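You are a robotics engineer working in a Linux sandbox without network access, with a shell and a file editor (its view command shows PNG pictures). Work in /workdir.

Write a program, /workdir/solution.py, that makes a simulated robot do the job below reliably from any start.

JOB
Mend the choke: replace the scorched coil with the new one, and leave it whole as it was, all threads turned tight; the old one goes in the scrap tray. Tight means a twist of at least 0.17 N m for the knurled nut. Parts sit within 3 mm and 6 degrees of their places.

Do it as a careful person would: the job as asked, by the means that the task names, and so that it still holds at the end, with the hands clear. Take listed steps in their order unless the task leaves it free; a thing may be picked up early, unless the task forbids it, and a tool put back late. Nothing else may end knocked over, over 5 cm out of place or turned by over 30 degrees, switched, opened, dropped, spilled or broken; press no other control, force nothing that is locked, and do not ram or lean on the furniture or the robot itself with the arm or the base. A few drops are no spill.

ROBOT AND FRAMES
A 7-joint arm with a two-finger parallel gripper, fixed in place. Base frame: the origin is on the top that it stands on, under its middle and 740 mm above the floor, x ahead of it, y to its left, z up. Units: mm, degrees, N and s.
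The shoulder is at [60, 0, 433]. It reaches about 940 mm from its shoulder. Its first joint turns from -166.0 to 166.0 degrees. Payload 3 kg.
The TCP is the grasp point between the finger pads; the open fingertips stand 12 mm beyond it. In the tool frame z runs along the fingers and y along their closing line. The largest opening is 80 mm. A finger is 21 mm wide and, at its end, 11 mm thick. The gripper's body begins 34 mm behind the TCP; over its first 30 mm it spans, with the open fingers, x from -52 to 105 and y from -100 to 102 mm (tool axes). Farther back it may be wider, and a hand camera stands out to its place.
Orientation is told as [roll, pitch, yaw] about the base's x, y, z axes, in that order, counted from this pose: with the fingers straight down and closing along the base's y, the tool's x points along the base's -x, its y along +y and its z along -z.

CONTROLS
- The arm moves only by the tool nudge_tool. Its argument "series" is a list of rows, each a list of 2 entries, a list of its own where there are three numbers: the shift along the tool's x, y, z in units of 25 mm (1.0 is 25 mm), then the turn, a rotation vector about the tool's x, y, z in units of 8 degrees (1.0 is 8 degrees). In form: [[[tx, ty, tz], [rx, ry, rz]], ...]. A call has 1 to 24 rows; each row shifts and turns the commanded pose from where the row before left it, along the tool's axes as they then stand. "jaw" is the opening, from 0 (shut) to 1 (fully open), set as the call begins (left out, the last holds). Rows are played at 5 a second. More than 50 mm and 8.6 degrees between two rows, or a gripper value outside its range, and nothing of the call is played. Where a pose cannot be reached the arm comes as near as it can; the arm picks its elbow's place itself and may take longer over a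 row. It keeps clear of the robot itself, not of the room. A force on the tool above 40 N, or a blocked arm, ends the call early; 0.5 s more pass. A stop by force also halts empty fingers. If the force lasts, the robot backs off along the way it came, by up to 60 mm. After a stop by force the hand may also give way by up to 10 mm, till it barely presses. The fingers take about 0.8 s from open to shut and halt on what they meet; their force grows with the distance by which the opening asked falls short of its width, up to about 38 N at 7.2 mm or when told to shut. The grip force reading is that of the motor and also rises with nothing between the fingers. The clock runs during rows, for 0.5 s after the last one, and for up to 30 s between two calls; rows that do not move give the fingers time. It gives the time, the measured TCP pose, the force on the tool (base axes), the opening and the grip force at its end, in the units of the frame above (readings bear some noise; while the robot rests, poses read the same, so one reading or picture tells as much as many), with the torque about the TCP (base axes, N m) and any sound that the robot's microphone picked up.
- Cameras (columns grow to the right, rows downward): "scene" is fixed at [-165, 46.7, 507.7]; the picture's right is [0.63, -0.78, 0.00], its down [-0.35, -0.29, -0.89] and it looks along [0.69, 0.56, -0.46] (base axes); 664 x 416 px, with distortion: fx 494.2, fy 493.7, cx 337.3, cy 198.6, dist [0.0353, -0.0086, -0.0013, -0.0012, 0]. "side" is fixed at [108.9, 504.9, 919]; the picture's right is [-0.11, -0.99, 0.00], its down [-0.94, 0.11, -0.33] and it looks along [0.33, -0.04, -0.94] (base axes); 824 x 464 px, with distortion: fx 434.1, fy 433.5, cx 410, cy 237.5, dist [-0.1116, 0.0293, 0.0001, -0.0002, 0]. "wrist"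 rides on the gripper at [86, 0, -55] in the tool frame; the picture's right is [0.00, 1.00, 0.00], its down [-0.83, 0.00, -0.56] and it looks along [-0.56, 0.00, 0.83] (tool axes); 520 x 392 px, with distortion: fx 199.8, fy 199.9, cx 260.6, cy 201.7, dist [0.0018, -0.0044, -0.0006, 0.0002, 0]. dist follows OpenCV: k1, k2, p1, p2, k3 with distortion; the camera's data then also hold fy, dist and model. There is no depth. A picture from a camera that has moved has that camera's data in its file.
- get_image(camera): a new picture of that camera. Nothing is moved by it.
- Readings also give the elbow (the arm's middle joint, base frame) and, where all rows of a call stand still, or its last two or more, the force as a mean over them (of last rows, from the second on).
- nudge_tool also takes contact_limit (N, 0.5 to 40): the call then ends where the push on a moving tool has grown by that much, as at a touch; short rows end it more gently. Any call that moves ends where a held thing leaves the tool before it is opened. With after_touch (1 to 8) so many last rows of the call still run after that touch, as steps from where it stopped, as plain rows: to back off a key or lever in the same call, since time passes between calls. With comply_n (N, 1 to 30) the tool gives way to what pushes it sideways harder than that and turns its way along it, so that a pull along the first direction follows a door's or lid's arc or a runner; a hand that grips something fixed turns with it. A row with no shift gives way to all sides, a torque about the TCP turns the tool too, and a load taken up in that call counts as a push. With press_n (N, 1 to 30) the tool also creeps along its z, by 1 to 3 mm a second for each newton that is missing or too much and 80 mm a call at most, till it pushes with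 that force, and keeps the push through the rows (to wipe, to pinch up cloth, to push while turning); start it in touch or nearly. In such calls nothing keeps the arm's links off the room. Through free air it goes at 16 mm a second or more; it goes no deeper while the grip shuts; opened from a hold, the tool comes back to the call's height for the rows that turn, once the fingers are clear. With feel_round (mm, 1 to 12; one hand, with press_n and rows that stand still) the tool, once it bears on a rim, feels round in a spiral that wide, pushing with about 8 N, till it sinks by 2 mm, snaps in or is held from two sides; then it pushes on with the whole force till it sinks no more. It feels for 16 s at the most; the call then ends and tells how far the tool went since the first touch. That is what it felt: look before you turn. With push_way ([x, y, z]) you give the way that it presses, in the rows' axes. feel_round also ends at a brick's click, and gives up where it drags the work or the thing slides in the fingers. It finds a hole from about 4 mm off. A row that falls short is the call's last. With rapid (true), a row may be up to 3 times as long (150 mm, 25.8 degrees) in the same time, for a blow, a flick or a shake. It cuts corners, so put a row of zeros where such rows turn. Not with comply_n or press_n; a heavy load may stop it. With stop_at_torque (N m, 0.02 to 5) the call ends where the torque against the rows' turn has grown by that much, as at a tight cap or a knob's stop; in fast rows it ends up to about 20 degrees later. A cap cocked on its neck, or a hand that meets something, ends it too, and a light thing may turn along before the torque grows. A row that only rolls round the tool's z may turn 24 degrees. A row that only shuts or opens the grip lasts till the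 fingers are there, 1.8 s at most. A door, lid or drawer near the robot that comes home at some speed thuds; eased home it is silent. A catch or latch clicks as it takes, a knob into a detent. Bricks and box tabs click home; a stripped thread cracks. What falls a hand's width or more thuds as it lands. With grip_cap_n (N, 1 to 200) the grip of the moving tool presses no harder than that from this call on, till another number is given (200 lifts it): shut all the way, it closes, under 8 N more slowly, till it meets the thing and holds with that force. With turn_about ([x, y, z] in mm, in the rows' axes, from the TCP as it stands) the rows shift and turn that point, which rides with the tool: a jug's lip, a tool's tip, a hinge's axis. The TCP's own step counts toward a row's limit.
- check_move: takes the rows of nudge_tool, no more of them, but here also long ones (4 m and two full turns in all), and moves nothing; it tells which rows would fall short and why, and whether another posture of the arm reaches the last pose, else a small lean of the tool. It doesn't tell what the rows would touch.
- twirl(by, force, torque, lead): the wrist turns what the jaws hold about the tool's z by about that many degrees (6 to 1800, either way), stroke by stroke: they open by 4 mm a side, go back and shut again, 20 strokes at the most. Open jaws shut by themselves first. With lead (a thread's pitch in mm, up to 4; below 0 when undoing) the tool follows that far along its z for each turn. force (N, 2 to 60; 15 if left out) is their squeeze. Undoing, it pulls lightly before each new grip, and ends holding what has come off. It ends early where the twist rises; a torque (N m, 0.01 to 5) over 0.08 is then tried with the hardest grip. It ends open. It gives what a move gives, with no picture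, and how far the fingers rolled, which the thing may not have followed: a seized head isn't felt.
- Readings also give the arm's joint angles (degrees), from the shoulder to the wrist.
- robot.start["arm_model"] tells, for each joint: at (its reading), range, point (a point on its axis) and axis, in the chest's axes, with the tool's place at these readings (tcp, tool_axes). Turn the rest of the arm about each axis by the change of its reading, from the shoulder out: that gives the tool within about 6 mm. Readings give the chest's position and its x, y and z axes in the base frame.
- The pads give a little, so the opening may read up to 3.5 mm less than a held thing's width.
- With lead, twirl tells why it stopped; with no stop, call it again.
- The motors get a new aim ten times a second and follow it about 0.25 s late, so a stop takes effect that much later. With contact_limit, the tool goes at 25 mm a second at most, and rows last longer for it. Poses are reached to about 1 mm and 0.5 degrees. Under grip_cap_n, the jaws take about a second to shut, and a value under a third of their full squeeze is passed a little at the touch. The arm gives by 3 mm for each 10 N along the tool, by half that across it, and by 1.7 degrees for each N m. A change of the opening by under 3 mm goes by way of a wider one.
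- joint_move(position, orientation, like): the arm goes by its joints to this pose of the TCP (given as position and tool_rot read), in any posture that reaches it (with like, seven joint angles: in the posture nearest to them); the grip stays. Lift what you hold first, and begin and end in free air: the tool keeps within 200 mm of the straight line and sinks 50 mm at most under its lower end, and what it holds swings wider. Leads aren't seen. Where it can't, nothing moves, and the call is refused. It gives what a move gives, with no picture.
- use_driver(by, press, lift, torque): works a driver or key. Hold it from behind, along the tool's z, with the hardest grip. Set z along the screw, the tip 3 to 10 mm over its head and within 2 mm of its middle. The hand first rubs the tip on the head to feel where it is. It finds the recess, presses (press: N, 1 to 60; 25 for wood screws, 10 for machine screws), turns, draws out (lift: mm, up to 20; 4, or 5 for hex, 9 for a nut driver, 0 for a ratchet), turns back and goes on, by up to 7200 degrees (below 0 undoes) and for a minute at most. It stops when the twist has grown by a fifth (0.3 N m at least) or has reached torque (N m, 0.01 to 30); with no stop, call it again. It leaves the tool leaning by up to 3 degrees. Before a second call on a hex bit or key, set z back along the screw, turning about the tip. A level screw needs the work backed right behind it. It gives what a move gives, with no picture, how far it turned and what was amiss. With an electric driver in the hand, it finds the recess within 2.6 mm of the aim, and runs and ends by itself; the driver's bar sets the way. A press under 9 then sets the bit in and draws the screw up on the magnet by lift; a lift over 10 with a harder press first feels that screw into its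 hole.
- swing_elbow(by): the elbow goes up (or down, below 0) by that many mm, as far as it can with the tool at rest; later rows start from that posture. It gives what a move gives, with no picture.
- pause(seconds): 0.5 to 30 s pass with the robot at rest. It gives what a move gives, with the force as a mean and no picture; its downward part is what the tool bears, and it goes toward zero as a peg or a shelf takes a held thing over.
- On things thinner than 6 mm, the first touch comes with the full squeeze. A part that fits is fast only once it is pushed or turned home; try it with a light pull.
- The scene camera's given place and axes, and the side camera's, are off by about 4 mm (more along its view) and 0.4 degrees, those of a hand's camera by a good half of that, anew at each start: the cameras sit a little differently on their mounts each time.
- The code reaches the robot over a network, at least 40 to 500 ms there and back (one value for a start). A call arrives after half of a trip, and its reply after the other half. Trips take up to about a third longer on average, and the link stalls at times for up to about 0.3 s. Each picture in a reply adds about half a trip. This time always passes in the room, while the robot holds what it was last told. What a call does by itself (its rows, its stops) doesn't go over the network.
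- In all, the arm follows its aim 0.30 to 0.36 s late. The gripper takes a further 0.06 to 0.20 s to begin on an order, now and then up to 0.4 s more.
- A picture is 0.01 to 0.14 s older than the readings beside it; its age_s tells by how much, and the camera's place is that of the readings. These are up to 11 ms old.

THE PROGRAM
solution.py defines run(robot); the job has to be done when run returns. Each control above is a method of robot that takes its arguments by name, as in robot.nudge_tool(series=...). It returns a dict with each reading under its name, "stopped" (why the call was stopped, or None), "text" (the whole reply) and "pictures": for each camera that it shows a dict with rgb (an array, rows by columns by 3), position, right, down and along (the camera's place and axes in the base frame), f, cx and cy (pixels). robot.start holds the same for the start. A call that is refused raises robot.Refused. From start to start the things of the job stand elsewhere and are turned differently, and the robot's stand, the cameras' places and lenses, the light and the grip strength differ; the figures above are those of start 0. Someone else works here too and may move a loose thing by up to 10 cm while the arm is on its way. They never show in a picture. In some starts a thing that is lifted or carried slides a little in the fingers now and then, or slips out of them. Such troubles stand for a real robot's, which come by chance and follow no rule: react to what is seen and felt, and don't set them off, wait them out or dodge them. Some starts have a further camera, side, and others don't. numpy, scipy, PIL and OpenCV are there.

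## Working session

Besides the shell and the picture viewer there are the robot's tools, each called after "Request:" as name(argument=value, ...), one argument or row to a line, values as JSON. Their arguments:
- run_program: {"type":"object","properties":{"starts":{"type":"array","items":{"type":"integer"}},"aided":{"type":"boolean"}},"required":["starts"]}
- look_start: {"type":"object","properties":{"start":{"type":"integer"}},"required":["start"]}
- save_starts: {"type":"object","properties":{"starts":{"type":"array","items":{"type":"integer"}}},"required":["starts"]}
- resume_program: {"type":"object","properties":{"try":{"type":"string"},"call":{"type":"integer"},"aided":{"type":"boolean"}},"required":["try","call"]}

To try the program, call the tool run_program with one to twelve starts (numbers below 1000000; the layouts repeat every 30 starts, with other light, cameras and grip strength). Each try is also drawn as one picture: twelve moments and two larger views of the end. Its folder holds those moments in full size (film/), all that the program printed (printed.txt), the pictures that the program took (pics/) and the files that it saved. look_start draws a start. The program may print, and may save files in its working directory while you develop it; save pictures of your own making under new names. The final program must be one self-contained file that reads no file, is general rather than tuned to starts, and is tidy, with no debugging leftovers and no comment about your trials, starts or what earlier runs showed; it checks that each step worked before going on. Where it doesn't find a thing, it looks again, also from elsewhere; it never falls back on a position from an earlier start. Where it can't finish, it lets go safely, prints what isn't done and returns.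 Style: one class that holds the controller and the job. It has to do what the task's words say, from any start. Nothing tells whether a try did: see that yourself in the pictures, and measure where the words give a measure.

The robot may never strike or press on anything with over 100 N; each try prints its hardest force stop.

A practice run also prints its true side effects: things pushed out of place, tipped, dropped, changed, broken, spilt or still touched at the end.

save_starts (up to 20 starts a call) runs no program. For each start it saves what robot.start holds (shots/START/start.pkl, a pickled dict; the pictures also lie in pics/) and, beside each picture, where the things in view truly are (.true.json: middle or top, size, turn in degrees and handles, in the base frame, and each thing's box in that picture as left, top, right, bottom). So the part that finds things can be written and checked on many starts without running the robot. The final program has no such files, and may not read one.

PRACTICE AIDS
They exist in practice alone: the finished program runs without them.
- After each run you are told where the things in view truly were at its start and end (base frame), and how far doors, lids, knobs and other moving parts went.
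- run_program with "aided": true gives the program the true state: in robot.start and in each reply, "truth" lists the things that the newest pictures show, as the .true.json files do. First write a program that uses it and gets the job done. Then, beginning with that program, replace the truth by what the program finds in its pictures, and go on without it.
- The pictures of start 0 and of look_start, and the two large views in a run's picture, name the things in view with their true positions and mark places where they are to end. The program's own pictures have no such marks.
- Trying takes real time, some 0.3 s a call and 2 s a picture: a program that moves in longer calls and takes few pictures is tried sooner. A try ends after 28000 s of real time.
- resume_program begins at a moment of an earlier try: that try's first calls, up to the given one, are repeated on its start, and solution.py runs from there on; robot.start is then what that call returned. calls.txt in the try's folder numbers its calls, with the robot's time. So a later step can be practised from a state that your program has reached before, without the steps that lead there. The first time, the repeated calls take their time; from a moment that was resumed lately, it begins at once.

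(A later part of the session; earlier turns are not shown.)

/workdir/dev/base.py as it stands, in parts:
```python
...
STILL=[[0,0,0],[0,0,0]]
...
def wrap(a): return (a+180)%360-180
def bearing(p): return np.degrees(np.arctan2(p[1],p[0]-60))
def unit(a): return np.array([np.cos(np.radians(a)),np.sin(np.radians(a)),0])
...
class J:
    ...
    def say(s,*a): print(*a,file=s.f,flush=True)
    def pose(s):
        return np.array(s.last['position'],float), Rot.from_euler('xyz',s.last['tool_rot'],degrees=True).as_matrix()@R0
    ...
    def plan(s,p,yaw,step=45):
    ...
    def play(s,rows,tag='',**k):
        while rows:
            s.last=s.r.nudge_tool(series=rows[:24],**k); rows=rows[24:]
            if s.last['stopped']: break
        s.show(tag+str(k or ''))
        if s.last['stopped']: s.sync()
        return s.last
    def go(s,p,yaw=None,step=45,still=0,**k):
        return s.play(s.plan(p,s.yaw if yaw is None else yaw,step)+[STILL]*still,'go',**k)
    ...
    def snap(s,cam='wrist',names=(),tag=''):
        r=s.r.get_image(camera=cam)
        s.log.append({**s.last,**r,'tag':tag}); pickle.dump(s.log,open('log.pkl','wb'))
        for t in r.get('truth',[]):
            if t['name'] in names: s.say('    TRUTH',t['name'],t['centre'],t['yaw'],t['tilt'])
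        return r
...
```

```bash
cd /workdir; cut -c1-210 runs/007_start7/log.txt | sed 's/  */ /g' | awk 'NR<34 || NR>58'
```

```text
 1.0 1 go [ 403.6 -226.5 350.3] 0 e [-0.9 1. 0.3] [ 0. 0. -0.] F [0.6, -0.5, -0.7] T [-0.02, -0.02, -0.03] op 80.0 0 j [-29, 150, -24] 
 3.3 2 go [669.2 -38.3 350.1] -4 e [0.2 0.7 0.1] [-0.1 0.1 -0. ] F [0.5, 0.1, -0.7] T [0.0, 0.01, 0.0] op 80.0 0 j [-15, 110, -3] 
 6.8 5 go{'jaw': 0.45} [ 590.3 -105.5 169.2] -116 e [-0.7 -0.5 -0.8] [ 0.2 0. -0. ] F [0.3, 0.4, 0.3] T [0.0, 0.0, 0.01] op 36.4 0 j [-28, 127, 86] 
 8.2 7 go [ 591.3 -106.2 116.1] -116 e [ 0.3 -1.2 -0.4] [0.2 0. 0.1] F [-0.1, -0.3, -0.7] T [-0.02, 0.02, -0.04] op 36.4 0 j [-22, 125, 82] 
 12.9 20 stroke{'jaw': 0} [ 590.2 -105.1 116.8] -164 e [-0.8 -0.1 -3.7] [-0.1 -0. 0.4] F [-3.05, -0.7, -9.46] T [0.02, -0.03, -0.02] op 24.4 38 j [34, 124, -175] 
 17.9 25 back{'jaw': 0.42} [ 590.6 -104.6 116.5] -116 e [-0.4 0.4 -0.9] [ 0.2 -0.1 -0.2] F [-1.1, -0.2, 0.0] T [-0.01, -0.01, 0.0] op 34.0 0 j [-22, 125, 82] 
 22.4 36 stroke{'jaw': 0} [ 590.8 -105. 117.8] -164 e [-0.2 0. -3.6] [-0.2 0.2 0.5] F [-2.48, -0.89, -8.89] T [-0.03, 0.03, -0.01] op 23.6 38 j [34, 123, -176] 
 27.2 41 back{'jaw': 0.42} [ 591.9 -104.4 117.2] -117 e [ 0.9 0.6 -1. ] [-0. -0.1 -0.5] F [-0.5, 0.2, 0.3] T [0.03, -0.03, 0.01] op 33.7 0 j [-22, 125, 83] 
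 31.9 50 stroke{'jaw': 0} [ 590.8 -103.8 117.9] -164 e [-0.2 1.2 -4.3] [-0.2 -0.1 0.3] F [-0.99, 2.56, -13.53] T [-0.01, -0.05, -0.01] op 24.2 38 j [34, 124, -175] 
 36.9 54 back{'jaw': 0.42} [ 591.5 -105.1 118.7] -117 e [ 0.5 -0.1 -0.4] [-0.2 -0. -0.4] F [0.1, 0.3, -0.2] T [-0.01, 0.05, 0.0] op 33.1 0 j [-22, 125, 83] 
 41.4 64 stroke{'jaw': 0} [ 589.4 -104.1 119.5] -164 e [-1.6 0.9 -3.6] [0.1 0. 0.4] F [-2.76, 3.43, -8.04] T [-0.02, -0.05, 0.02] op 23.7 38 j [34, 124, -176] 
 46.2 68 back{'jaw': 0.42} [ 590.6 -104.6 119.3] -116 e [-0.4 0.4 -0.7] [ 0.3 -0.1 -0.2] F [-0.2, -0.7, -0.6] T [-0.01, 0.0, 0.01] op 33.4 0 j [-22, 125, 83] 
 50.7 77 stroke{'jaw': 0} [ 589.8 -103.9 120. ] -164 e [-1.2 1.1 -4. ] [-0.2 0.3 0.1] F [-6.45, 2.55, -6.44] T [0.05, -0.03, 0.0] op 24.1 37 j [34, 124, -176] 
 55.5 81 back{'jaw': 0.42} [ 591.4 -105. 120.3] -116 e [ 0.4 0. -0.5] [-0.1 -0. -0.3] F [0.3, -0.1, -0.1] T [-0.02, -0.03, -0.02] op 34.3 0 j [-22, 125, 83] 
 60.0 89 stroke{'jaw': 0} [ 589.7 -104.1 120.6] -164 e [-1.3 0.9 -4.2] [-0.1 0.1 0.3] F [-2.98, 3.19, -9.12] T [-0.04, -0.02, -0.05] op 23.6 38 j [34, 124, -176] 
 65.0 93 back{'jaw': 0.42} [ 591.2 -104.7 121.4] -116 e [ 0.2 0.3 -0.3] [ 0.2 -0.2 -0.2] F [0.4, 0.3, 0.0] T [0.02, 0.0, -0.01] op 34.0 0 j [-22, 125, 83] 
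 69.8 102 stroke{'jaw': 0} [ 591.3 -104.1 125.8] -164 e [0.3 0.9 0.1] [-0.2 0. 0.1] F [-1.21, 2.69, -0.29] T [0.05, 0.01, -0.01] op 23.5 38 j [34, 124, -176] 
 71.3 106 go [ 591.2 -104.7 128.5] -164 e [ 0.2 0.3 -0.2] [-0.2 -0.1 0.1] F [0.93, 3.52, -1.63] T [0.05, 0.0, 0.03] op 23.5 38 j [35, 124, -176] 
 TRUTH knurled nut [746.0, 27.0, 111.0] -140.0 0
 TRUTH knurled nut [590.0, -105.0, 121.0] -119.0 1
 75.1 111 [ 590.9 -105.1 159.6] -11 e [-0.1 -0.1 -0.4] [ 0. 0.1 -0.1] F [-0.11, -0.14, -0.5] T [-0.01, -0.02, -0.01] op 23.5 38 j [0, 128, 0] 
 TRUTH knurled nut [746.0, 27.0, 111.0] -140.0 0
 TRUTH knurled nut [592.0, -106.0, 152.0] 34.0 1
 77.0 115 go [449.4 70. 161.3] -11 e [-0.6 0. 1.3] [ 0. 0. -0.1] F [0.2, 0.3, 0.1] T [0.03, 0.06, -0.02] op 23.5 38 j [2, 156, 23] 
 78.3 116 go [450.5 69.9 32.8] -11 e [ 0.5 -0.1 2.8] [ 0. 0.1 -0.1] F [-0.2, -0.1, 0.0] T [0.0, 0.02, -0.01] op 23.5 39 j [0, 147, 24] 
 80.2 118 go{'contact_limit': 3} [449.7 69.5 17.7] -11 e [-0.3 -0.5 7.7] [ 0. 0.1 -0.1] F [0.9, 0.4, 1.9] T [-0.01, 0.01, -0.02] op 23.5 38 j [-1, 145, 24] stopped in row 6: the force on the tool change
 81.5 119 {'jaw': 0.5} [451.7 71.8 58.1] -11 e [ 1.7 1.8 -1.9] [0. 0. 0.] F [-0.4, -0.8, 0.0] T [0.0, -0.02, 0.0] op 39.7 0 j [0, 149, 24] 
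 TRUTH knurled nut [746.0, 27.0, 111.0] -140.0 0
 TRUTH knurled nut [451.0, 69.0, 10.0] 34.0 0
 83.0 121 go [451.7 70.4 169.8] -11 e [ 1.7 0.4 -0.2] [0. 0. 0.] F [-0.8, 0.3, 0.0] T [-0.01, -0.02, -0.03] op 39.7 0 j [2, 156, 23] 
 86.1 123 go{'jaw': 0.45} [746.3 29.2 170.4] -103 e [0.3 2.2 0.4] [ 0. 0.2 -0.1] F [1.4, -0.3, -0.9] T [-0.03, -0.03, 0.03] op 35.8 0 j [-15, 93, 96] 
 87.5 124 go [746. 28.9 117.6] -103 e [0. 1.9 1.1] [0. 0.1 0. ] F [-0.9, -0.3, -0.5] T [0.04, 0.01, -0.02] op 35.8 0 j [-14, 91, 96] 
 92.4 136 stroke{'jaw': 0} [746.9 27.8 118.8] -151 e [ 0.9 0.8 -1.7] [-0.1 -0.2 0. ] F [1.2, 1.21, -5.79] T [-0.03, 0.04, 0.01] op 23.6 37 j [40, 89, -182] 
 164.3 241 go{'jaw': 0.475} [665.8 -43.9 169.3] 40 e [-3.2 -4.9 -0.7] [ 0.1 -0. 0. ] F [0.7, 0.5, -0.2] T [0.01, -0.01, 0.02] op 38.2 0 j [10, 114, -38] 
 165.4 243 go [667.8 -42.3 124.7] 40 e [-1.2 -3.3 -0.3] [ 0.1 -0. -0.1] F [-0.1, -0.5, 0.5] T [0.01, -0.01, 0.01] op 38.2 0 j [8, 112, -37] 
 166.7 245 go [668.1 -40.4 104.4] 40 e [-0.9 -1.4 -0.1] [ 0.1 -0.1 -0.1] F [-0.4, -0.1, 0.2] T [0.01, 0.0, -0.01] op 38.2 0 j [8, 111, -36] 
 168.2 248 {'jaw': 0} [667.4 -39.1 104.1] 40 e [-1.6 -0.1 -0.4] [ 0.1 -0. 0. ] F [-1.12, 0.91, 0.3] T [0.02, 0.03, 0.01] op 23.7 38 j [8, 111, -36] 
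 TRUTH clamp bar [668.0, -38.0, 96.0] -140.0 0
 170.9 253 go [668.7 -39.3 135.1] 40 e [-0.3 -0.3 0.6] [ 0.1 -0.1 -0.1] F [0.04, 0.06, -1.48] T [-0.01, -0.02, 0.03] op 23.7 38 j [9, 112, -37] 
 TRUTH clamp bar [670.0, -39.0, 127.0] -140.0 0
 172.9 256 go [668.5 -40.6 170.5] 40 e [-0.5 -1.6 0.5] [ 0.1 -0.1 -0.1] F [-0.3, 0.12, -1.26] T [0.01, 0.02, 0.01] op 23.7 38 j [10, 113, -38] 
 TRUTH clamp bar [669.0, -40.0, 162.0] -140.0 0
 175.2 258 go [439.7 0.7 169.7] 0 e [-0.3 0.7 -0.3] [ 0. 0. -0.1] F [0.8, 0.8, -1.5] T [-0.02, 0.01, 0.05] op 23.7 38 j [4, 159, 2] 
 176.7 260 go [437.9 -0.8 24.9] 0 e [-2.1 -0.8 -0.6] [0. 0. 0.] F [-0.7, 1.0, -0.6] T [-0.01, -0.01, -0.01] op 23.7 38 j [-1, 149, 4] 
 178.4 261 go{'contact_limit': 3} [439.8 -0.1 15.2] 0 e [-0.2 -0.1 7.7] [ 0. -0.1 0. ] F [0.4, -0.3, 0.4] T [0.02, -0.09, -0.01] op 23.7 38 j [-1, 148, 4] stopped in row 6: the force on the tool changed 
 179.9 262 {'jaw': 0.475} [439.5 0.1 79. ] 0 e [-0.5 0.1 -1. ] [ 0. -0.2 -0. ] F [0.3, 0.5, 0.3] T [0.01, 0.0, -0.01] op 37.4 0 j [0, 154, 4] 
 TRUTH clamp bar [441.0, 0.0, 5.0] -180.0 0
 181.2 264 go [440.2 -1.4 170.6] 0 e [ 0.2 -1.4 0.6] [ 0. -0.2 -0. ] F [0.5, -0.1, 0.2] T [0.01, 0.0, -0.06] op 37.4 0 j [4, 159, 2] 
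 183.1 265 go{'jaw': 0.45} [668.3 -40.3 169.8] 40 e [-0.7 -1.3 -0.2] [ 0.2 0.2 -0.3] F [-0.4, 0.3, 0.8] T [-0.02, 0.03, 0.01] op 36.2 0 j [10, 113, -37] 
 184.2 267 go [668.8 -38.9 124.2] 40 e [-0.2 0.1 -0.8] [ 0.2 0.1 -0.4] F [0.1, 0.1, 0.0] T [0.0, -0.01, 0.0] op 36.2 0 j [9, 112, -36] 
 185.7 269 go [669.2 -39.7 94.5] 40 e [ 0.2 -0.7 0. ] [0.2 0.1 0.1] F [0.6, 0.9, -0.1] T [0.0, 0.0, -0.04] op 36.2 0 j [8, 110, -36] 
 187.4 271 {'jaw': 0} [668.1 -38.3 94.2] 40 e [-0.9 0.7 -0.3] [0.3 0.1 0.1] F [-1.44, 2.19, 0.6] T [0.01, 0.07, 0.0] op 21.0 38 j [8, 110, -36] 
 TRUTH insulating bar [668.0, -38.0, 86.0] -140.0 0
 190.1 275 go [669.4 -39.8 124.2] 40 e [ 0.4 -0.8 -0.3] [0.2 0.1 0.1] F [-0.17, 0.41, -0.48] T [0.05, -0.01, 0.02] op 21.0 38 j [9, 112, -37] 
 TRUTH insulating bar [669.0, -40.0, 116.0] -140.0 0
 192.4 278 go [669.2 -40.3 169.5] 40 e [ 0.2 -1.3 -0.5] [0.2 0.1 0.1] F [-0.22, -0.08, -0.08] T [-0.01, 0.0, 0.0] op 21.0 38 j [10, 113, -38] 
 TRUTH insulating bar [669.0, -40.0, 161.0] -140.0 0
 194.4 280 go [439.7 -60.8 169.6] 0 e [-0.3 -0.8 -0.4] [-0.1 -0.2 0.1] F [-0.3, -0.2, 0.8] T [-0.03, -0.04, -0.02] op 21.0 38 j [2, 158, -8] 
 196.0 281 go [439. -60. 26.] 0 e [-1. 0. 0.5] [-0.1 -0.2 0.2] F [-0.5, -0.2, -0.1] T [0.05, 0.01, -0.01] op 21.0 38 j [-1, 148, -6] 
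 197.8 283 go{'contact_limit': 3} [440.6 -59.8 13. ] 0 e [0.6 0.2 5.5] [-0.1 -0.2 0.1] F [-0.9, 0.0, 2.4] T [0.04, 0.17, -0.05] op 21.0 37 j [-1, 146, -6] stopped in row 6: the force on the tool changed by 
 199.3 284 {'jaw': 0.45} [438.8 -59.9 81.1] 0 e [-1.2 0.1 1.1] [ 0.2 0.3 -0.5] F [0.0, -0.1, -0.4] T [-0.01, 0.02, 0.01] op 36.2 0 j [0, 153, -6] 
 TRUTH insulating bar [441.0, -60.0, 5.0] -180.0 0
 200.6 286 go [439.2 -59.8 169.9] 0 e [-0.8 0.2 -0.1] [ 0.3 0.3 -0.4] F [-0.5, 0.6, 0.0] T [-0.01, -0.03, -0.03] op 36.2 0 j [4, 158, -8] 
 202.5 287 go{'jaw': 0.5} [668.6 -41. 169.2] 40 e [-0.4 -2. -0.8] [ 0.3 0.4 -0.3] F [-0.1, -0.6, -0.2] T [0.0, 0.04, 0.0] op 39.9 0 j [11, 113, -37] 
 203.6 289 go [668. -41.5 123.9] 40 e [-1. -2.5 -1.1] [ 0.2 0.2 -0.5] F [-0.5, 0.2, 0.0] T [0.0, -0.02, 0.04] op 39.9 0 j [9, 112, -36] 
 205.1 291 go [668.1 -39.5 80.6] 40 e [-0.9 -0.5 -0.4] [ 0.3 0.1 -0.4] F [0.9, 0.0, -0.1] T [0.0, 0.0, -0.04] op 39.9 0 j [8, 109, -35] 
 206.6 294 {'jaw': 0} [667.5 -38.6 80.4] 40 e [-1.5 0.4 -0.6] [0.4 0. 0.1] F [-1.13, 2.05, 0.94] T [0.17, -0.28, 0.2] op 26.2 38 j [8, 109, -36] 
 TRUTH iron yoke [668.0, -38.0, 74.0] -140.0 0
 209.3 300 go [669. -40. 109.9] 40 e [ 0. -1. -1.1] [ 0.2 0.2 -0.3] F [-0.12, 0.0, -3.82] T [0.01, -0.01, 0.01] op 26.2 38 j [9, 111, -36] 
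 TRUTH iron yoke [669.0, -40.0, 104.0] -140.0 0
 211.6 304 go [668.4 -40.4 169.5] 40 e [-0.6 -1.4 -0.5] [ 0.2 0.2 -0.3] F [-0.17, -0.13, -3.67] T [0.01, 0.01, 0.01] op 26.2 38 j [10, 113, -37] 
 TRUTH iron yoke [669.0, -40.0, 163.0] -140.0 0
 213.6 307 go [ 439.3 -122.1 170.3] 0 e [-0.7 -2.1 0.3] [-0.1 0.4 -0.2] F [-0.1, 0.2, -5.1] T [0.02, 0.0, 0.01] op 26.2 38 j [1, 156, -16] 
 215.2 309 go [ 439.4 -120.4 26. ] 0 e [-0.6 -0.4 0. ] [ 0.1 0.2 -0.3] F [-0.5, 0.3, -3.5] T [0.0, -0.02, -0.02] op 26.2 38 j [0, 146, -15] 
 217.1 311 go{'contact_limit': 3} [ 439.5 -120.1 13.3] 0 e [-0.5 -0.1 5.3] [ 0.1 -0. -0.2] F [0.2, -1.1, -5.0] T [0.02, 0.04, 0.01] op 26.2 38 j [0, 144, -15] stopped in row 6: the force on the tool chang
 218.8 313 {'jaw': 0.5} [ 439.5 -119. 79.9] 0 e [-0.5 1. -0.1] [0. 0.3 0. ] F [0.1, -0.5, 0.8] T [-0.01, 0.01, 0.01] op 39.7 0 j [0, 151, -15] 
 TRUTH iron yoke [440.0, -120.0, 7.0] 180.0 0
 220.1 315 go [ 438.8 -120.5 170.7] 0 e [-1.2 -0.5 0.7] [-0.1 0.2 0. ] F [-0.1, -0.7, 0.1] T [0.01, 0.01, 0.0] op 39.7 0 j [2, 156, -16] 
 222.0 316 go{'jaw': 0.6} [667.3 -38.2 171.5] 5 e [-1.7 0.8 1.5] [0.1 0.4 0.1] F [0.0, 0.8, -0.3] T [-0.01, 0.03, 0.01] op 48.0 0 j [4, 114, -6] 
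 223.1 318 go [667.8 -37.7 125.2] 5 e [-1.2 1.3 0.2] [ 0.1 0.3 -0. ] F [-0.6, -0.1, 0.2] T [0.0, 0.01, -0.01] op 48.0 0 j [4, 112, -6] 
 224.7 320 go [668.9 -38.7 68.6] 5 e [-0.1 0.3 -0.9] [0.1 0.2 0.1] F [0.1, -0.3, 0.1] T [0.01, 0.02, 0.01] op 48.0 0 j [3, 108, -5] 
 226.4 322 {'jaw': 0} [668.7 -38.4 68.4] 5 e [-0.3 0.6 -1.1] [0.1 0.2 0.1] F [0.05, 0.21, 0.05] T [0.02, -0.01, 0.0] op 32.8 38 j [3, 108, -5] 
 TRUTH spacer ring [714.0, 1.0, 62.0] -140.0 0
 TRUTH spacer ring [668.0, -38.0, 62.0] -140.0 0
 TRUTH spacer ring [622.0, -77.0, 62.0] -140.0 0
 229.1 326 go [668.3 -39.6 97.9] 5 e [-0.7 -0.6 -1.6] [0.1 0.2 0.1] F [0.0, -0.25, 0.02] T [0.01, -0.02, -0.05] op 32.8 38 j [3, 110, -6] 
 TRUTH spacer ring [714.0, 1.0, 62.0] -140.0 0
 TRUTH spacer ring [668.0, -40.0, 91.0] -140.0 0
 TRUTH spacer ring [622.0, -77.0, 62.0] -140.0 0
 231.4 329 go [668.9 -39.8 169.8] 5 e [-0.1 -0.8 -0.2] [0.1 0.2 0.1] F [-0.36, 0.08, -0.2] T [-0.02, 0.0, -0.01] op 32.8 38 j [4, 113, -6] 
 TRUTH spacer ring [714.0, 1.0, 62.0] -140.0 0
 TRUTH spacer ring [668.0, -40.0, 163.0] -140.0 0
 TRUTH spacer ring [622.0, -77.0, 62.0] -140.0 0
 233.1 332 go [550.5 69.7 168.8] 0 e [ 0.5 -0.3 -1.2] [-0. 0.1 0.2] F [-0.2, -1.0, 0.5] T [0.01, 0.01, -0.01] op 32.8 38 j [5, 138, 11] 
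 234.6 334 go [549.8 71. 23.1] 0 e [-0.2 1. -2.4] [-0. 0.1 0.2] F [-0.2, 0.6, -0.9] T [-0.02, 0.04, 0.01] op 32.8 38 j [1, 129, 13] 
 236.5 336 go{'contact_limit': 3} [549.4 70.1 12.5] 0 e [-0.6 0.1 5. ] [-0. 0.1 0.2] F [0.7, 0.3, 0.2] T [0.01, -0.01, 0.02] op 32.8 37 j [1, 128, 13] stopped in row 6: the force on the tool changed by
 238.0 337 {'jaw': 0.6} [550.3 68. 80.1] 0 e [ 0.3 -2. 0.1] [0. 0. 0.] F [0.9, -0.1, 0.0] T [-0.02, -0.01, -0.02] op 47.4 0 j [2, 134, 12] 
 TRUTH spacer ring [714.0, 1.0, 62.0] -140.0 0
 TRUTH spacer ring [549.0, 70.0, 6.0] -145.0 0
 TRUTH spacer ring [622.0, -77.0, 62.0] -140.0 0
 239.3 339 go [549.3 70.2 169.4] 0 e [-0.7 0.2 -0.6] [-0. 0.1 0. ] F [0.1, 0.5, 0.0] T [-0.02, -0.01, 0.04] op 47.4 0 j [5, 138, 11] 
 240.9 340 go{'jaw': 0.725} [671.2 -39.9 167.9] 5 e [ 2.2 -0.9 -2.1] [ 0.2 0.1 -0.2] F [0.1, 0.3, -0.2] T [0.04, -0.03, 0.01] op 57.6 0 j [4, 113, -6] 
 241.9 342 go [669.1 -39.9 124. ] 5 e [ 0.1 -0.9 -1. ] [ 0.1 0. -0.2] F [0.1, -0.4, -0.2] T [-0.02, -0.04, -0.03] op 57.6 0 j [3, 112, -6] 
 243.8 344 go [667.9 -39.9 58.3] 5 e [-1.1 -0.9 0.3] [ 0.1 0. -0.3] F [0.9, -0.2, -0.3] T [-0.01, -0.03, 0.04] op 57.6 0 j [2, 108, -6] 
 245.6 346 {'jaw': 0} [668. -38.7 58.2] 5 e [-1. 0.3 0.2] [ 0.2 0. -0.1] F [-0.78, 1.9, 0.47] T [-0.05, -0.01, 0.0] op 42.8 38 j [3, 108, -6] 
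 TRUTH scorched coil [668.0, -39.0, 39.0] -139.0 0
 248.2 352 go [668.1 -38.6 86.9] 5 e [-0.9 0.4 -1.1] [ 0.3 0.1 -0.1] F [-1.58, 2.08, -3.05] T [0.01, 0.01, -0.02] op 42.8 38 j [3, 110, -6] 
 TRUTH scorched coil [668.0, -39.0, 68.0] -139.0 0
 250.5 355 go [669.6 -40.2 170.2] 5 e [ 0.6 -1.2 0.2] [ 0.2 0. -0.2] F [-0.31, 0.14, -1.7] T [-0.03, 0.0, -0.01] op 42.8 38 j [4, 113, -6] 
 TRUTH scorched coil [669.0, -40.0, 151.0] -139.0 0
 252.0 358 go [560.4 -0.5 170.7] 0 e [ 0.4 -0.5 0.7] [ 0.1 0.1 -0. ] F [-0.1, -0.4, -1.7] T [0.03, -0.03, -0.01] op 42.8 38 j [3, 137, 2] 
 253.4 359 go [563.4 -1.6 78.8] 0 e [ 3.4 -1.6 30.8] [0.1 0.5 0.2] F [0.7, 0.5, -1.9] T [-0.07, -0.02, 0.06] op 42.8 38 j [2, 132, 3] stopped in row 3: the force on the tool passed its limit at 40 N (the re
 254.8 361 go{'contact_limit': 3} [562.7 -1.4 71.9] 0 e [ 2.7 -1.4 41.9] [0.1 0. 0.1] F [0.0, 1.3, -2.0] T [0.01, 0.03, 0.04] op 42.8 38 j [2, 131, 3] stopped in row 4: the force on the tool changed by as 
 256.2 363 {'jaw': 0.725} [559.6 -0.9 80.4] 0 e [-0.4 -0.9 0.4] [ 0.1 0. -0.1] F [1.0, -0.1, 0.5] T [-0.02, 0.04, 0.01] op 57.8 0 j [2, 133, 3] ['stops so far: 1, the hardest at 40 N']
 TRUTH scorched coil [574.0, -2.0, 22.0] -144.0 15
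 257.5 365 go [560.4 -1.4 171.3] 0 e [ 0.4 -1.4 1.3] [ 0.1 -0.1 -0.1] F [-0.9, 0.7, 0.3] T [-0.01, -0.04, -0.03] op 57.8 0 j [3, 137, 2] ['stops so far: 1, the hardest at 40 N']
 261.4 367 go{'jaw': 1} [668.6 -40.1 171.1] 130 e [-0.4 -1.1 1.1] [ 0.1 0.1 -0. ] F [0.8, -0.7, -0.1] T [-0.01, 0.03, 0.01] op 79.9 0 j [26, 112, -117] ['stops so far: 1, the hardest at 40 N']
 262.5 369 go [667.5 -40.7 131.3] 130 e [-1.5 -1.7 1.3] [ 0.2 0.1 -0.1] F [-0.8, -0.9, 0.1] T [0.0, -0.03, 0.01] op 79.9 0 j [23, 111, -115] ['stops so far: 1, the hardest at 40 N']
 265.0 371 go [669.2 -39.6 131.5] -50 e [ 0.2 -0.6 1.5] [-0.2 -0.2 -0.5] F [0.7, -1.0, 0.3] T [0.01, 0.02, -0.01] op 79.9 0 j [-11, 112, 38] ['stops so far: 1, the hardest at 40 N']
```

```bash
cd /workdir; cat > dev/mont.py <<'E'
import pickle,sys,cv2,numpy as np
def mont(ims,cols,out='/tmp/a.png'):
    h=max(i.shape[0] for i in ims); w=max(i.shape[1] for i in ims)
    ims=[cv2.copyMakeBorder(i,0,h-i.shape[0],0,w-i.shape[1],cv2.BORDER_CONSTANT) for i in ims]
    while len(ims)%cols: ims.append(ims[0]*0)
    cv2.imwrite(out,np.vstack([np.hstack(ims[i:i+cols]) for i in range(0,len(ims),cols)]))
def lab(im,t):
    im=np.ascontiguousarray(im); cv2.putText(im,str(t),(3,14),0,.5,(0,255,255),1); return im
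E
python3 - <<'E'
import sys; sys.path.insert(0,'dev')
from mont import *
L=pickle.load(open('runs/007_start7/log.pkl','rb'))
print([(i,r['tag']) for i,r in enumerate(L)])
sel=[i for i,r in enumerate(L) if r['tag'].split()[0] in('nutheld','nutparked','held','bare')][1:]+[i for i,r in enumerate(L) if r['tag'] in('before insulating bar','before iron yoke','before spacer ring','parked spacer ring','lifted clamp bar','lifted iron yoke')]
sel=sel[:16]
mont([lab(L[i]['pictures']['wrist']['rgb'][:370,40:480,::-1].copy(),L[i]['tag']) for i in sel],4)
E
```

```text
[(0, 'nutfree'), (1, 'nutheld'), (2, 'nutparked'), (3, 'nutfree'), (4, 'nutheld'), (5, 'nutparked'), (6, 'before clamp bar'), (7, 'before clamp bar'), (8, 'grip clamp bar'), (9, 'lifted clamp bar'), (10, 'held clamp bar'), (11, 'parked clamp bar'), (12, 'before insulating bar'), (13, 'before insulating bar'), (14, 'grip insulating bar'), (15, 'lifted insulating bar'), (16, 'held insulating bar'), (17, 'parked insulating bar'), (18, 'before iron yoke'), (19, 'before iron yoke'), (20, 'grip iron yoke'), (21, 'lifted iron yoke'), (22, 'held iron yoke'), (23, 'parked iron yoke'), (24, 'before spacer ring'), (25, 'before spacer ring'), (26, 'grip spacer ring'), (27, 'lifted spacer ring'), (28, 'held spacer ring'), (29, 'parked spacer ring'), (30, 'before scorched coil'), (31, 'before scorched coil'), (32, 'grip scorched coil'), (33, 'lifted scorched coil'), (34, 'held scorched coil'), (35, 'parked scorched coil'), (36, 'bare'), (37, 'bare'), (38, 'bare')]
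```

View /tmp/a.png

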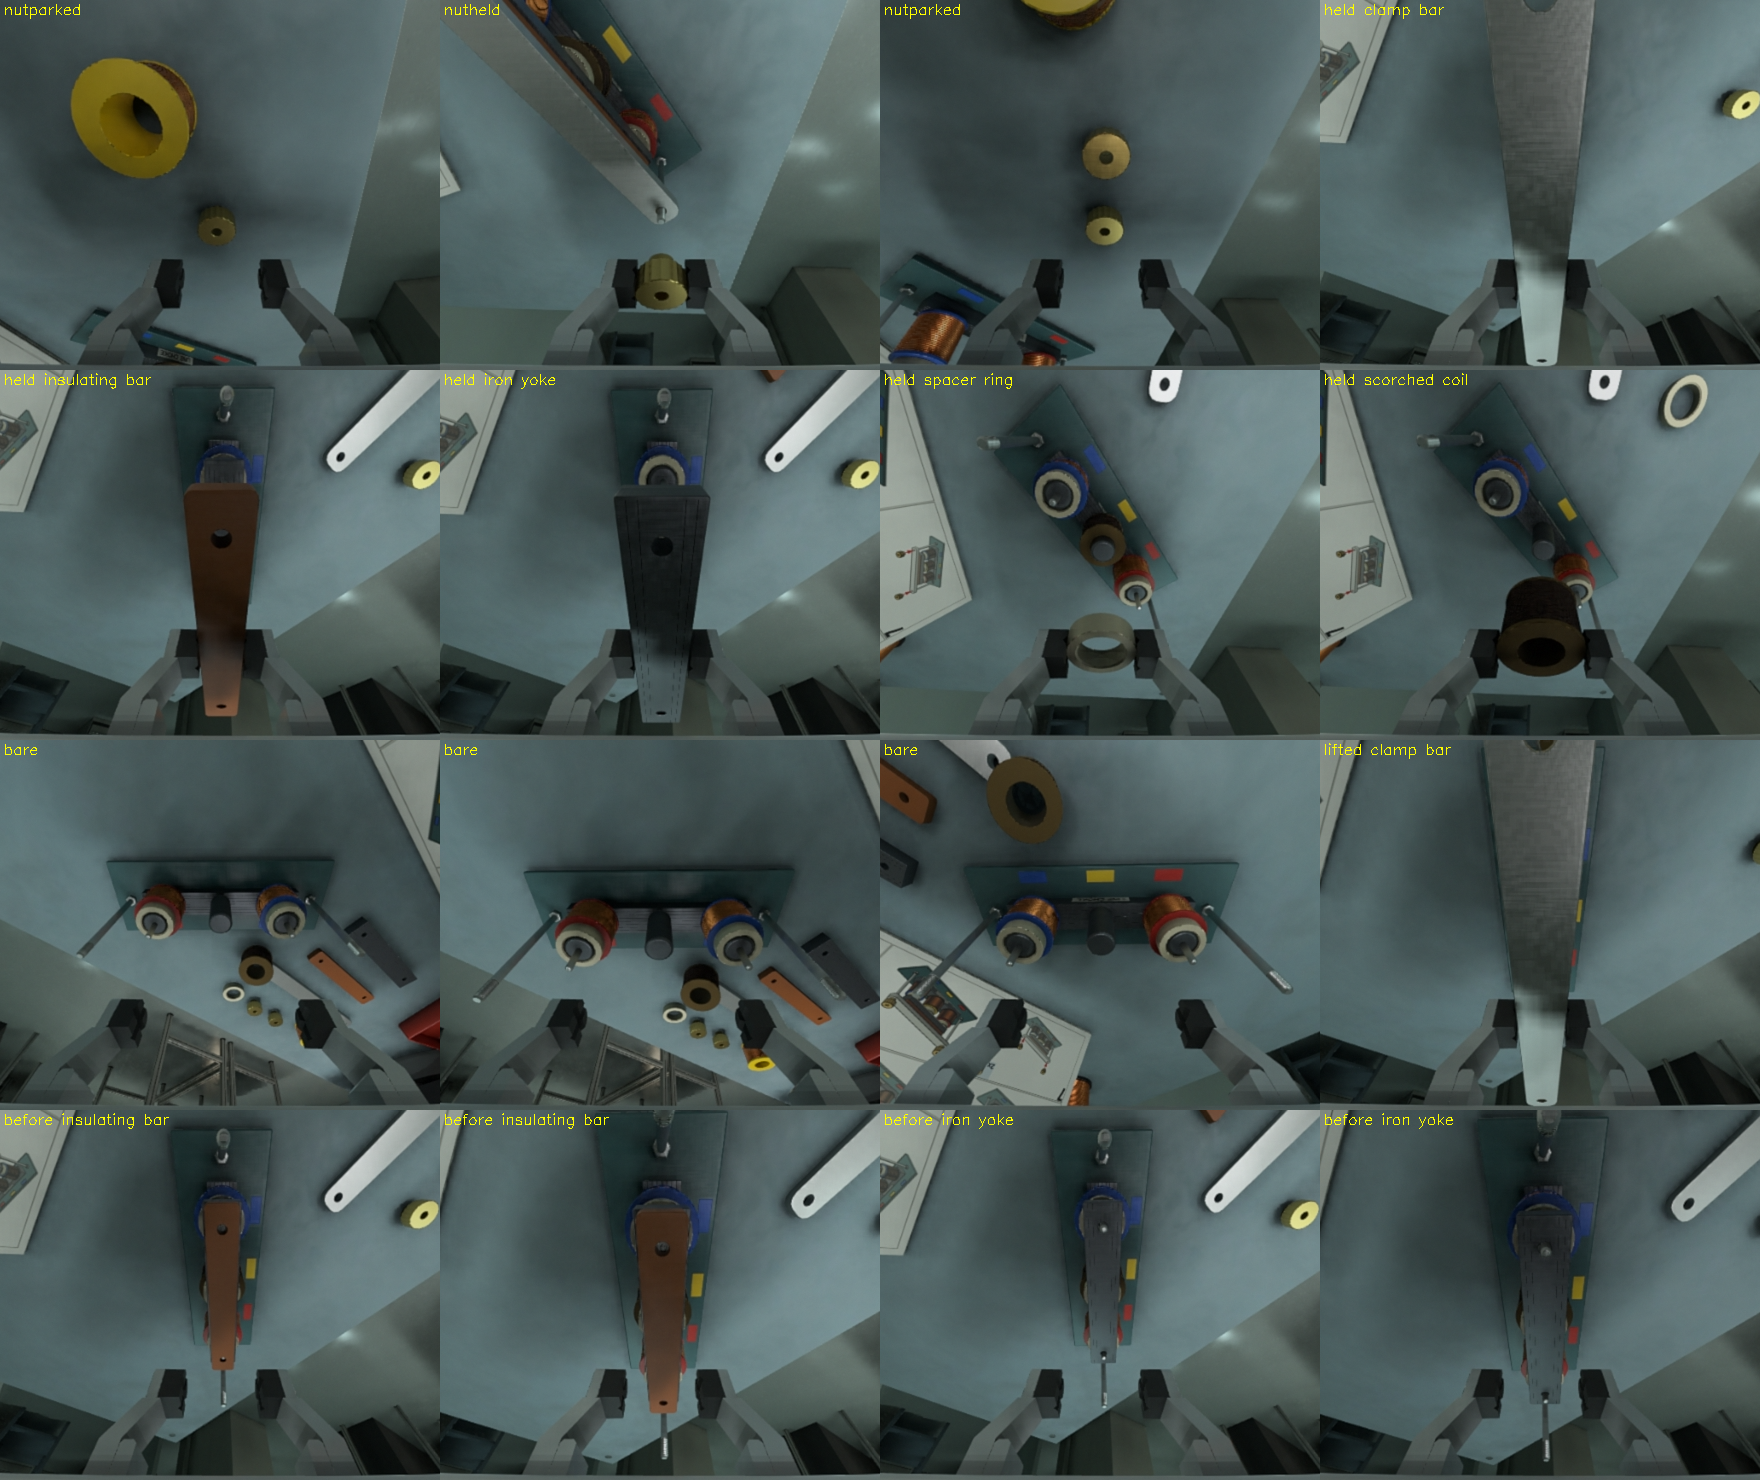

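```bash
cd /workdir; grep -n "" runs/007_start7/calls.txt | sed -n 126,134p; cat dev/base.py - > solution.py <<'E'
def run(robot):
    j=J(robot); show=j.show; quiet=lambda t:None
    c=np.array([668.3,-38.3,0]); ya=40.2; u=unit(ya)
    j.show=quiet
    j.go([*j.p[:2],170],0)
    t=np.array([204,-131,0.]); t=np.array([620,90,0.])
    j.go(t+Z*170,0); j.go(t+Z*50); j.go(t+Z*30,step=3,contact_limit=3); j.play([STILL]+j.plan(t+Z*170,j.yaw),jaw=.75)
    def find(name,near):
        r=j.snap(tag='find '+name)
        ts=[t for t in r['truth'] if t['name']==name and 'centre' in t]
        t=min(ts,key=lambda t:np.linalg.norm(np.array(t['centre'][:2])-near[:2]))
        return np.array(t['centre'])*[1,1,0],t['yaw']
    def pick(name,near,z,w):
        near=np.array(near,float)
        j.go(near+Z*170,0,jaw=(w+14)/80); j.go(near+Z*80); p,y=find(name,near)
        y=wrap(2*y)/2 if 'bar' in name or 'yoke' in name else 0
        j.go(p+Z*(z+25),y); j.go(p+Z*z,step=10); j.play([STILL]*2,jaw=0); j.go(p+Z*170)
    def offs(name):
        q=j.pose()[0]; p,y=find(name,q); return (p-q)*[1,1,0]
    for name,z,foot,top,spot,y,w in [('new coil',58,22,67,[379,51,0],ya-35,44),('spacer ring',69.5,56,67,[549,70,0],ya-35,34),('iron yoke',81,67,90,[440,-120,0],ya,26),('insulating bar',94.5,81,90,[440,-60,0],ya,22),('clamp bar',104.5,91,113,[440,0,0],ya,24)]:
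        pick(name,spot,z-foot,w)
        j.go(c+Z*170,y); h=top+z-foot+6
        j.go(c+Z*h,step=25); j.show=show
        d=offs(name); j.say(name,'offset',d,'hover',h)
        j.go(c-d+Z*h)
        j.go(c-d+Z*(z-4),step=3,contact_limit=6)
        j.play([STILL]*3,'rest')
        j.snap(names=[name],tag='set '+name)
        j.play([STILL]+j.plan(j.p*[1,1,0]+Z*150,j.yaw),jaw=(w+14)/80); j.show=quiet
        j.snap(names=[name],tag='placed '+name)
    for spot,n in [([451,69,0],c-u*102),([501,71,0],c+u*102)]:
        name='knurled nut'
        pick(name,spot,15.5,25); y1=bearing(n)+207
        j.go(n+Z*170,bearing(n)); j.go(n+Z*135,y1); j.show=show
        d=offs(name); j.say(name,'offset',d)
        j.go(n-d+Z*133)
        j.go(n-d+Z*112,step=2,contact_limit=4); j.play([STILL]*3,'rest'); j.snap(names=[name],tag='nut set')
        z=j.pose()[0][2]-2; m=j.p*[1,1,0]
        for i in range(9):
            j.play([STILL]+j.plan(m+Z*z,y1)+j.plan(m+Z*z,y1-312)+[STILL]*2,'in',jaw=0,stop_at_torque=0.15)
            if j.last['stopped']: break
            z-=312/360
            j.show=quiet; j.play([STILL]+j.plan(m+Z*z,y1-312)+j.plan(m+Z*z,y1),'back',jaw=.42); j.show=show
        j.play([STILL]*4,'rest'); j.snap(names=[name],tag='nut tight')
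        for i in range(6):
            j.play(j.plan(j.p,j.yaw-2)+[STILL]*3,'more')
            if abs(j.last['torque'][2])>0.35: break
        j.play([STILL]+j.plan(m+Z*170,j.yaw),jaw=.5); j.show=quiet
        j.snap(names=[name],tag='nut done')
        j.go(j.p,bearing(n))
    j.go(c+Z*250,ya)
    print('done')
E
```

```text
126:126 245.6 s nudge_tool
127:127 245.6 s get_image
128:128 248.2 s nudge_tool
129:129 248.3 s get_image
130:130 250.5 s nudge_tool
131:131 250.6 s get_image
132:132 252.0 s nudge_tool
133:133 253.4 s nudge_tool
134:134 254.8 s nudge_tool
```

Request:
resume_program(
  try="runs/007_start7",
  call=130,
  aided=true,
)

```text
start 7: the program ran to its end; ended at 588 s after 174 calls; force stops 0; side effects: none; picture: runs/008_start7/film.png
truly, at the start (base frame, mm): choke core middle [669.0, -39.0, 57.0], turned -140.0 degrees; red choke coil middle [714.0, 0.0, 39.0], turned -140.0 degrees; spacer ring middle [714.0, 0.0, 62.0], turned -140.0 degrees; new coil middle [379.0, 51.0, 17.0], turned -1.0 degrees; spacer ring middle [669.0, -39.0, 62.0], turned -140.0 degrees; blue choke coil middle [623.0, -78.0, 39.0], turned -140.0 degrees; spacer ring middle [623.0, -78.0, 62.0], turned -140.0 degrees; iron yoke middle [669.0, -39.0, 74.0], turned -140.0 degrees; insulating bar middle [669.0, -39.0, 86.0], turned -140.0 degrees; clamp bar middle [669.0, -39.0, 96.0], turned -140.0 degrees; knurled nut middle [746.0, 27.0, 111.0], turned -140.0 degrees; knurled nut middle [591.0, -105.0, 111.0], turned -140.0 degrees; scorched coil middle [669.0, -39.0, 39.0], turned -140.0 degrees; scrap tray top [204.0, -131.0, 4.0], turned -164.0 degrees; leaflet middle [583.0, -306.0, 133.0], turned 178.0 degrees; scrap tray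 middle [204.0, -131.0, 15.0], turned -164.0 degrees
truly, at the end (base frame, mm): choke core middle [672.0, -42.0, 57.0], turned -142.0 degrees; red choke coil middle [720.0, -5.0, 39.0], turned -142.0 degrees; spacer ring middle [719.0, -5.0, 62.0], turned -143.0 degrees; new coil middle [673.0, -42.0, 39.0], turned 2.0 degrees; spacer ring middle [672.0, -41.0, 62.0], turned -141.0 degrees; blue choke coil middle [625.0, -78.0, 39.0], turned -142.0 degrees; spacer ring middle [624.0, -78.0, 62.0], turned -142.0 degrees; iron yoke middle [672.0, -41.0, 74.0], turned -142.0 degrees; insulating bar middle [672.0, -41.0, 86.0], turned -142.0 degrees; clamp bar middle [681.0, -56.0, 103.0], turned -152.0 degrees; knurled nut middle [854.0, 12.0, 12.0], turned -148.0 degrees; knurled nut middle [591.0, -104.0, 109.0], turned -56.0 degrees; scorched coil middle [620.0, 90.0, 17.0], turned -144.0 degrees; scrap tray top [204.0, -131.0, 4.0], turned -164.0 degrees; leaflet middle [583.0, -306.0, 133.0], turned 178.0 degrees
done
```

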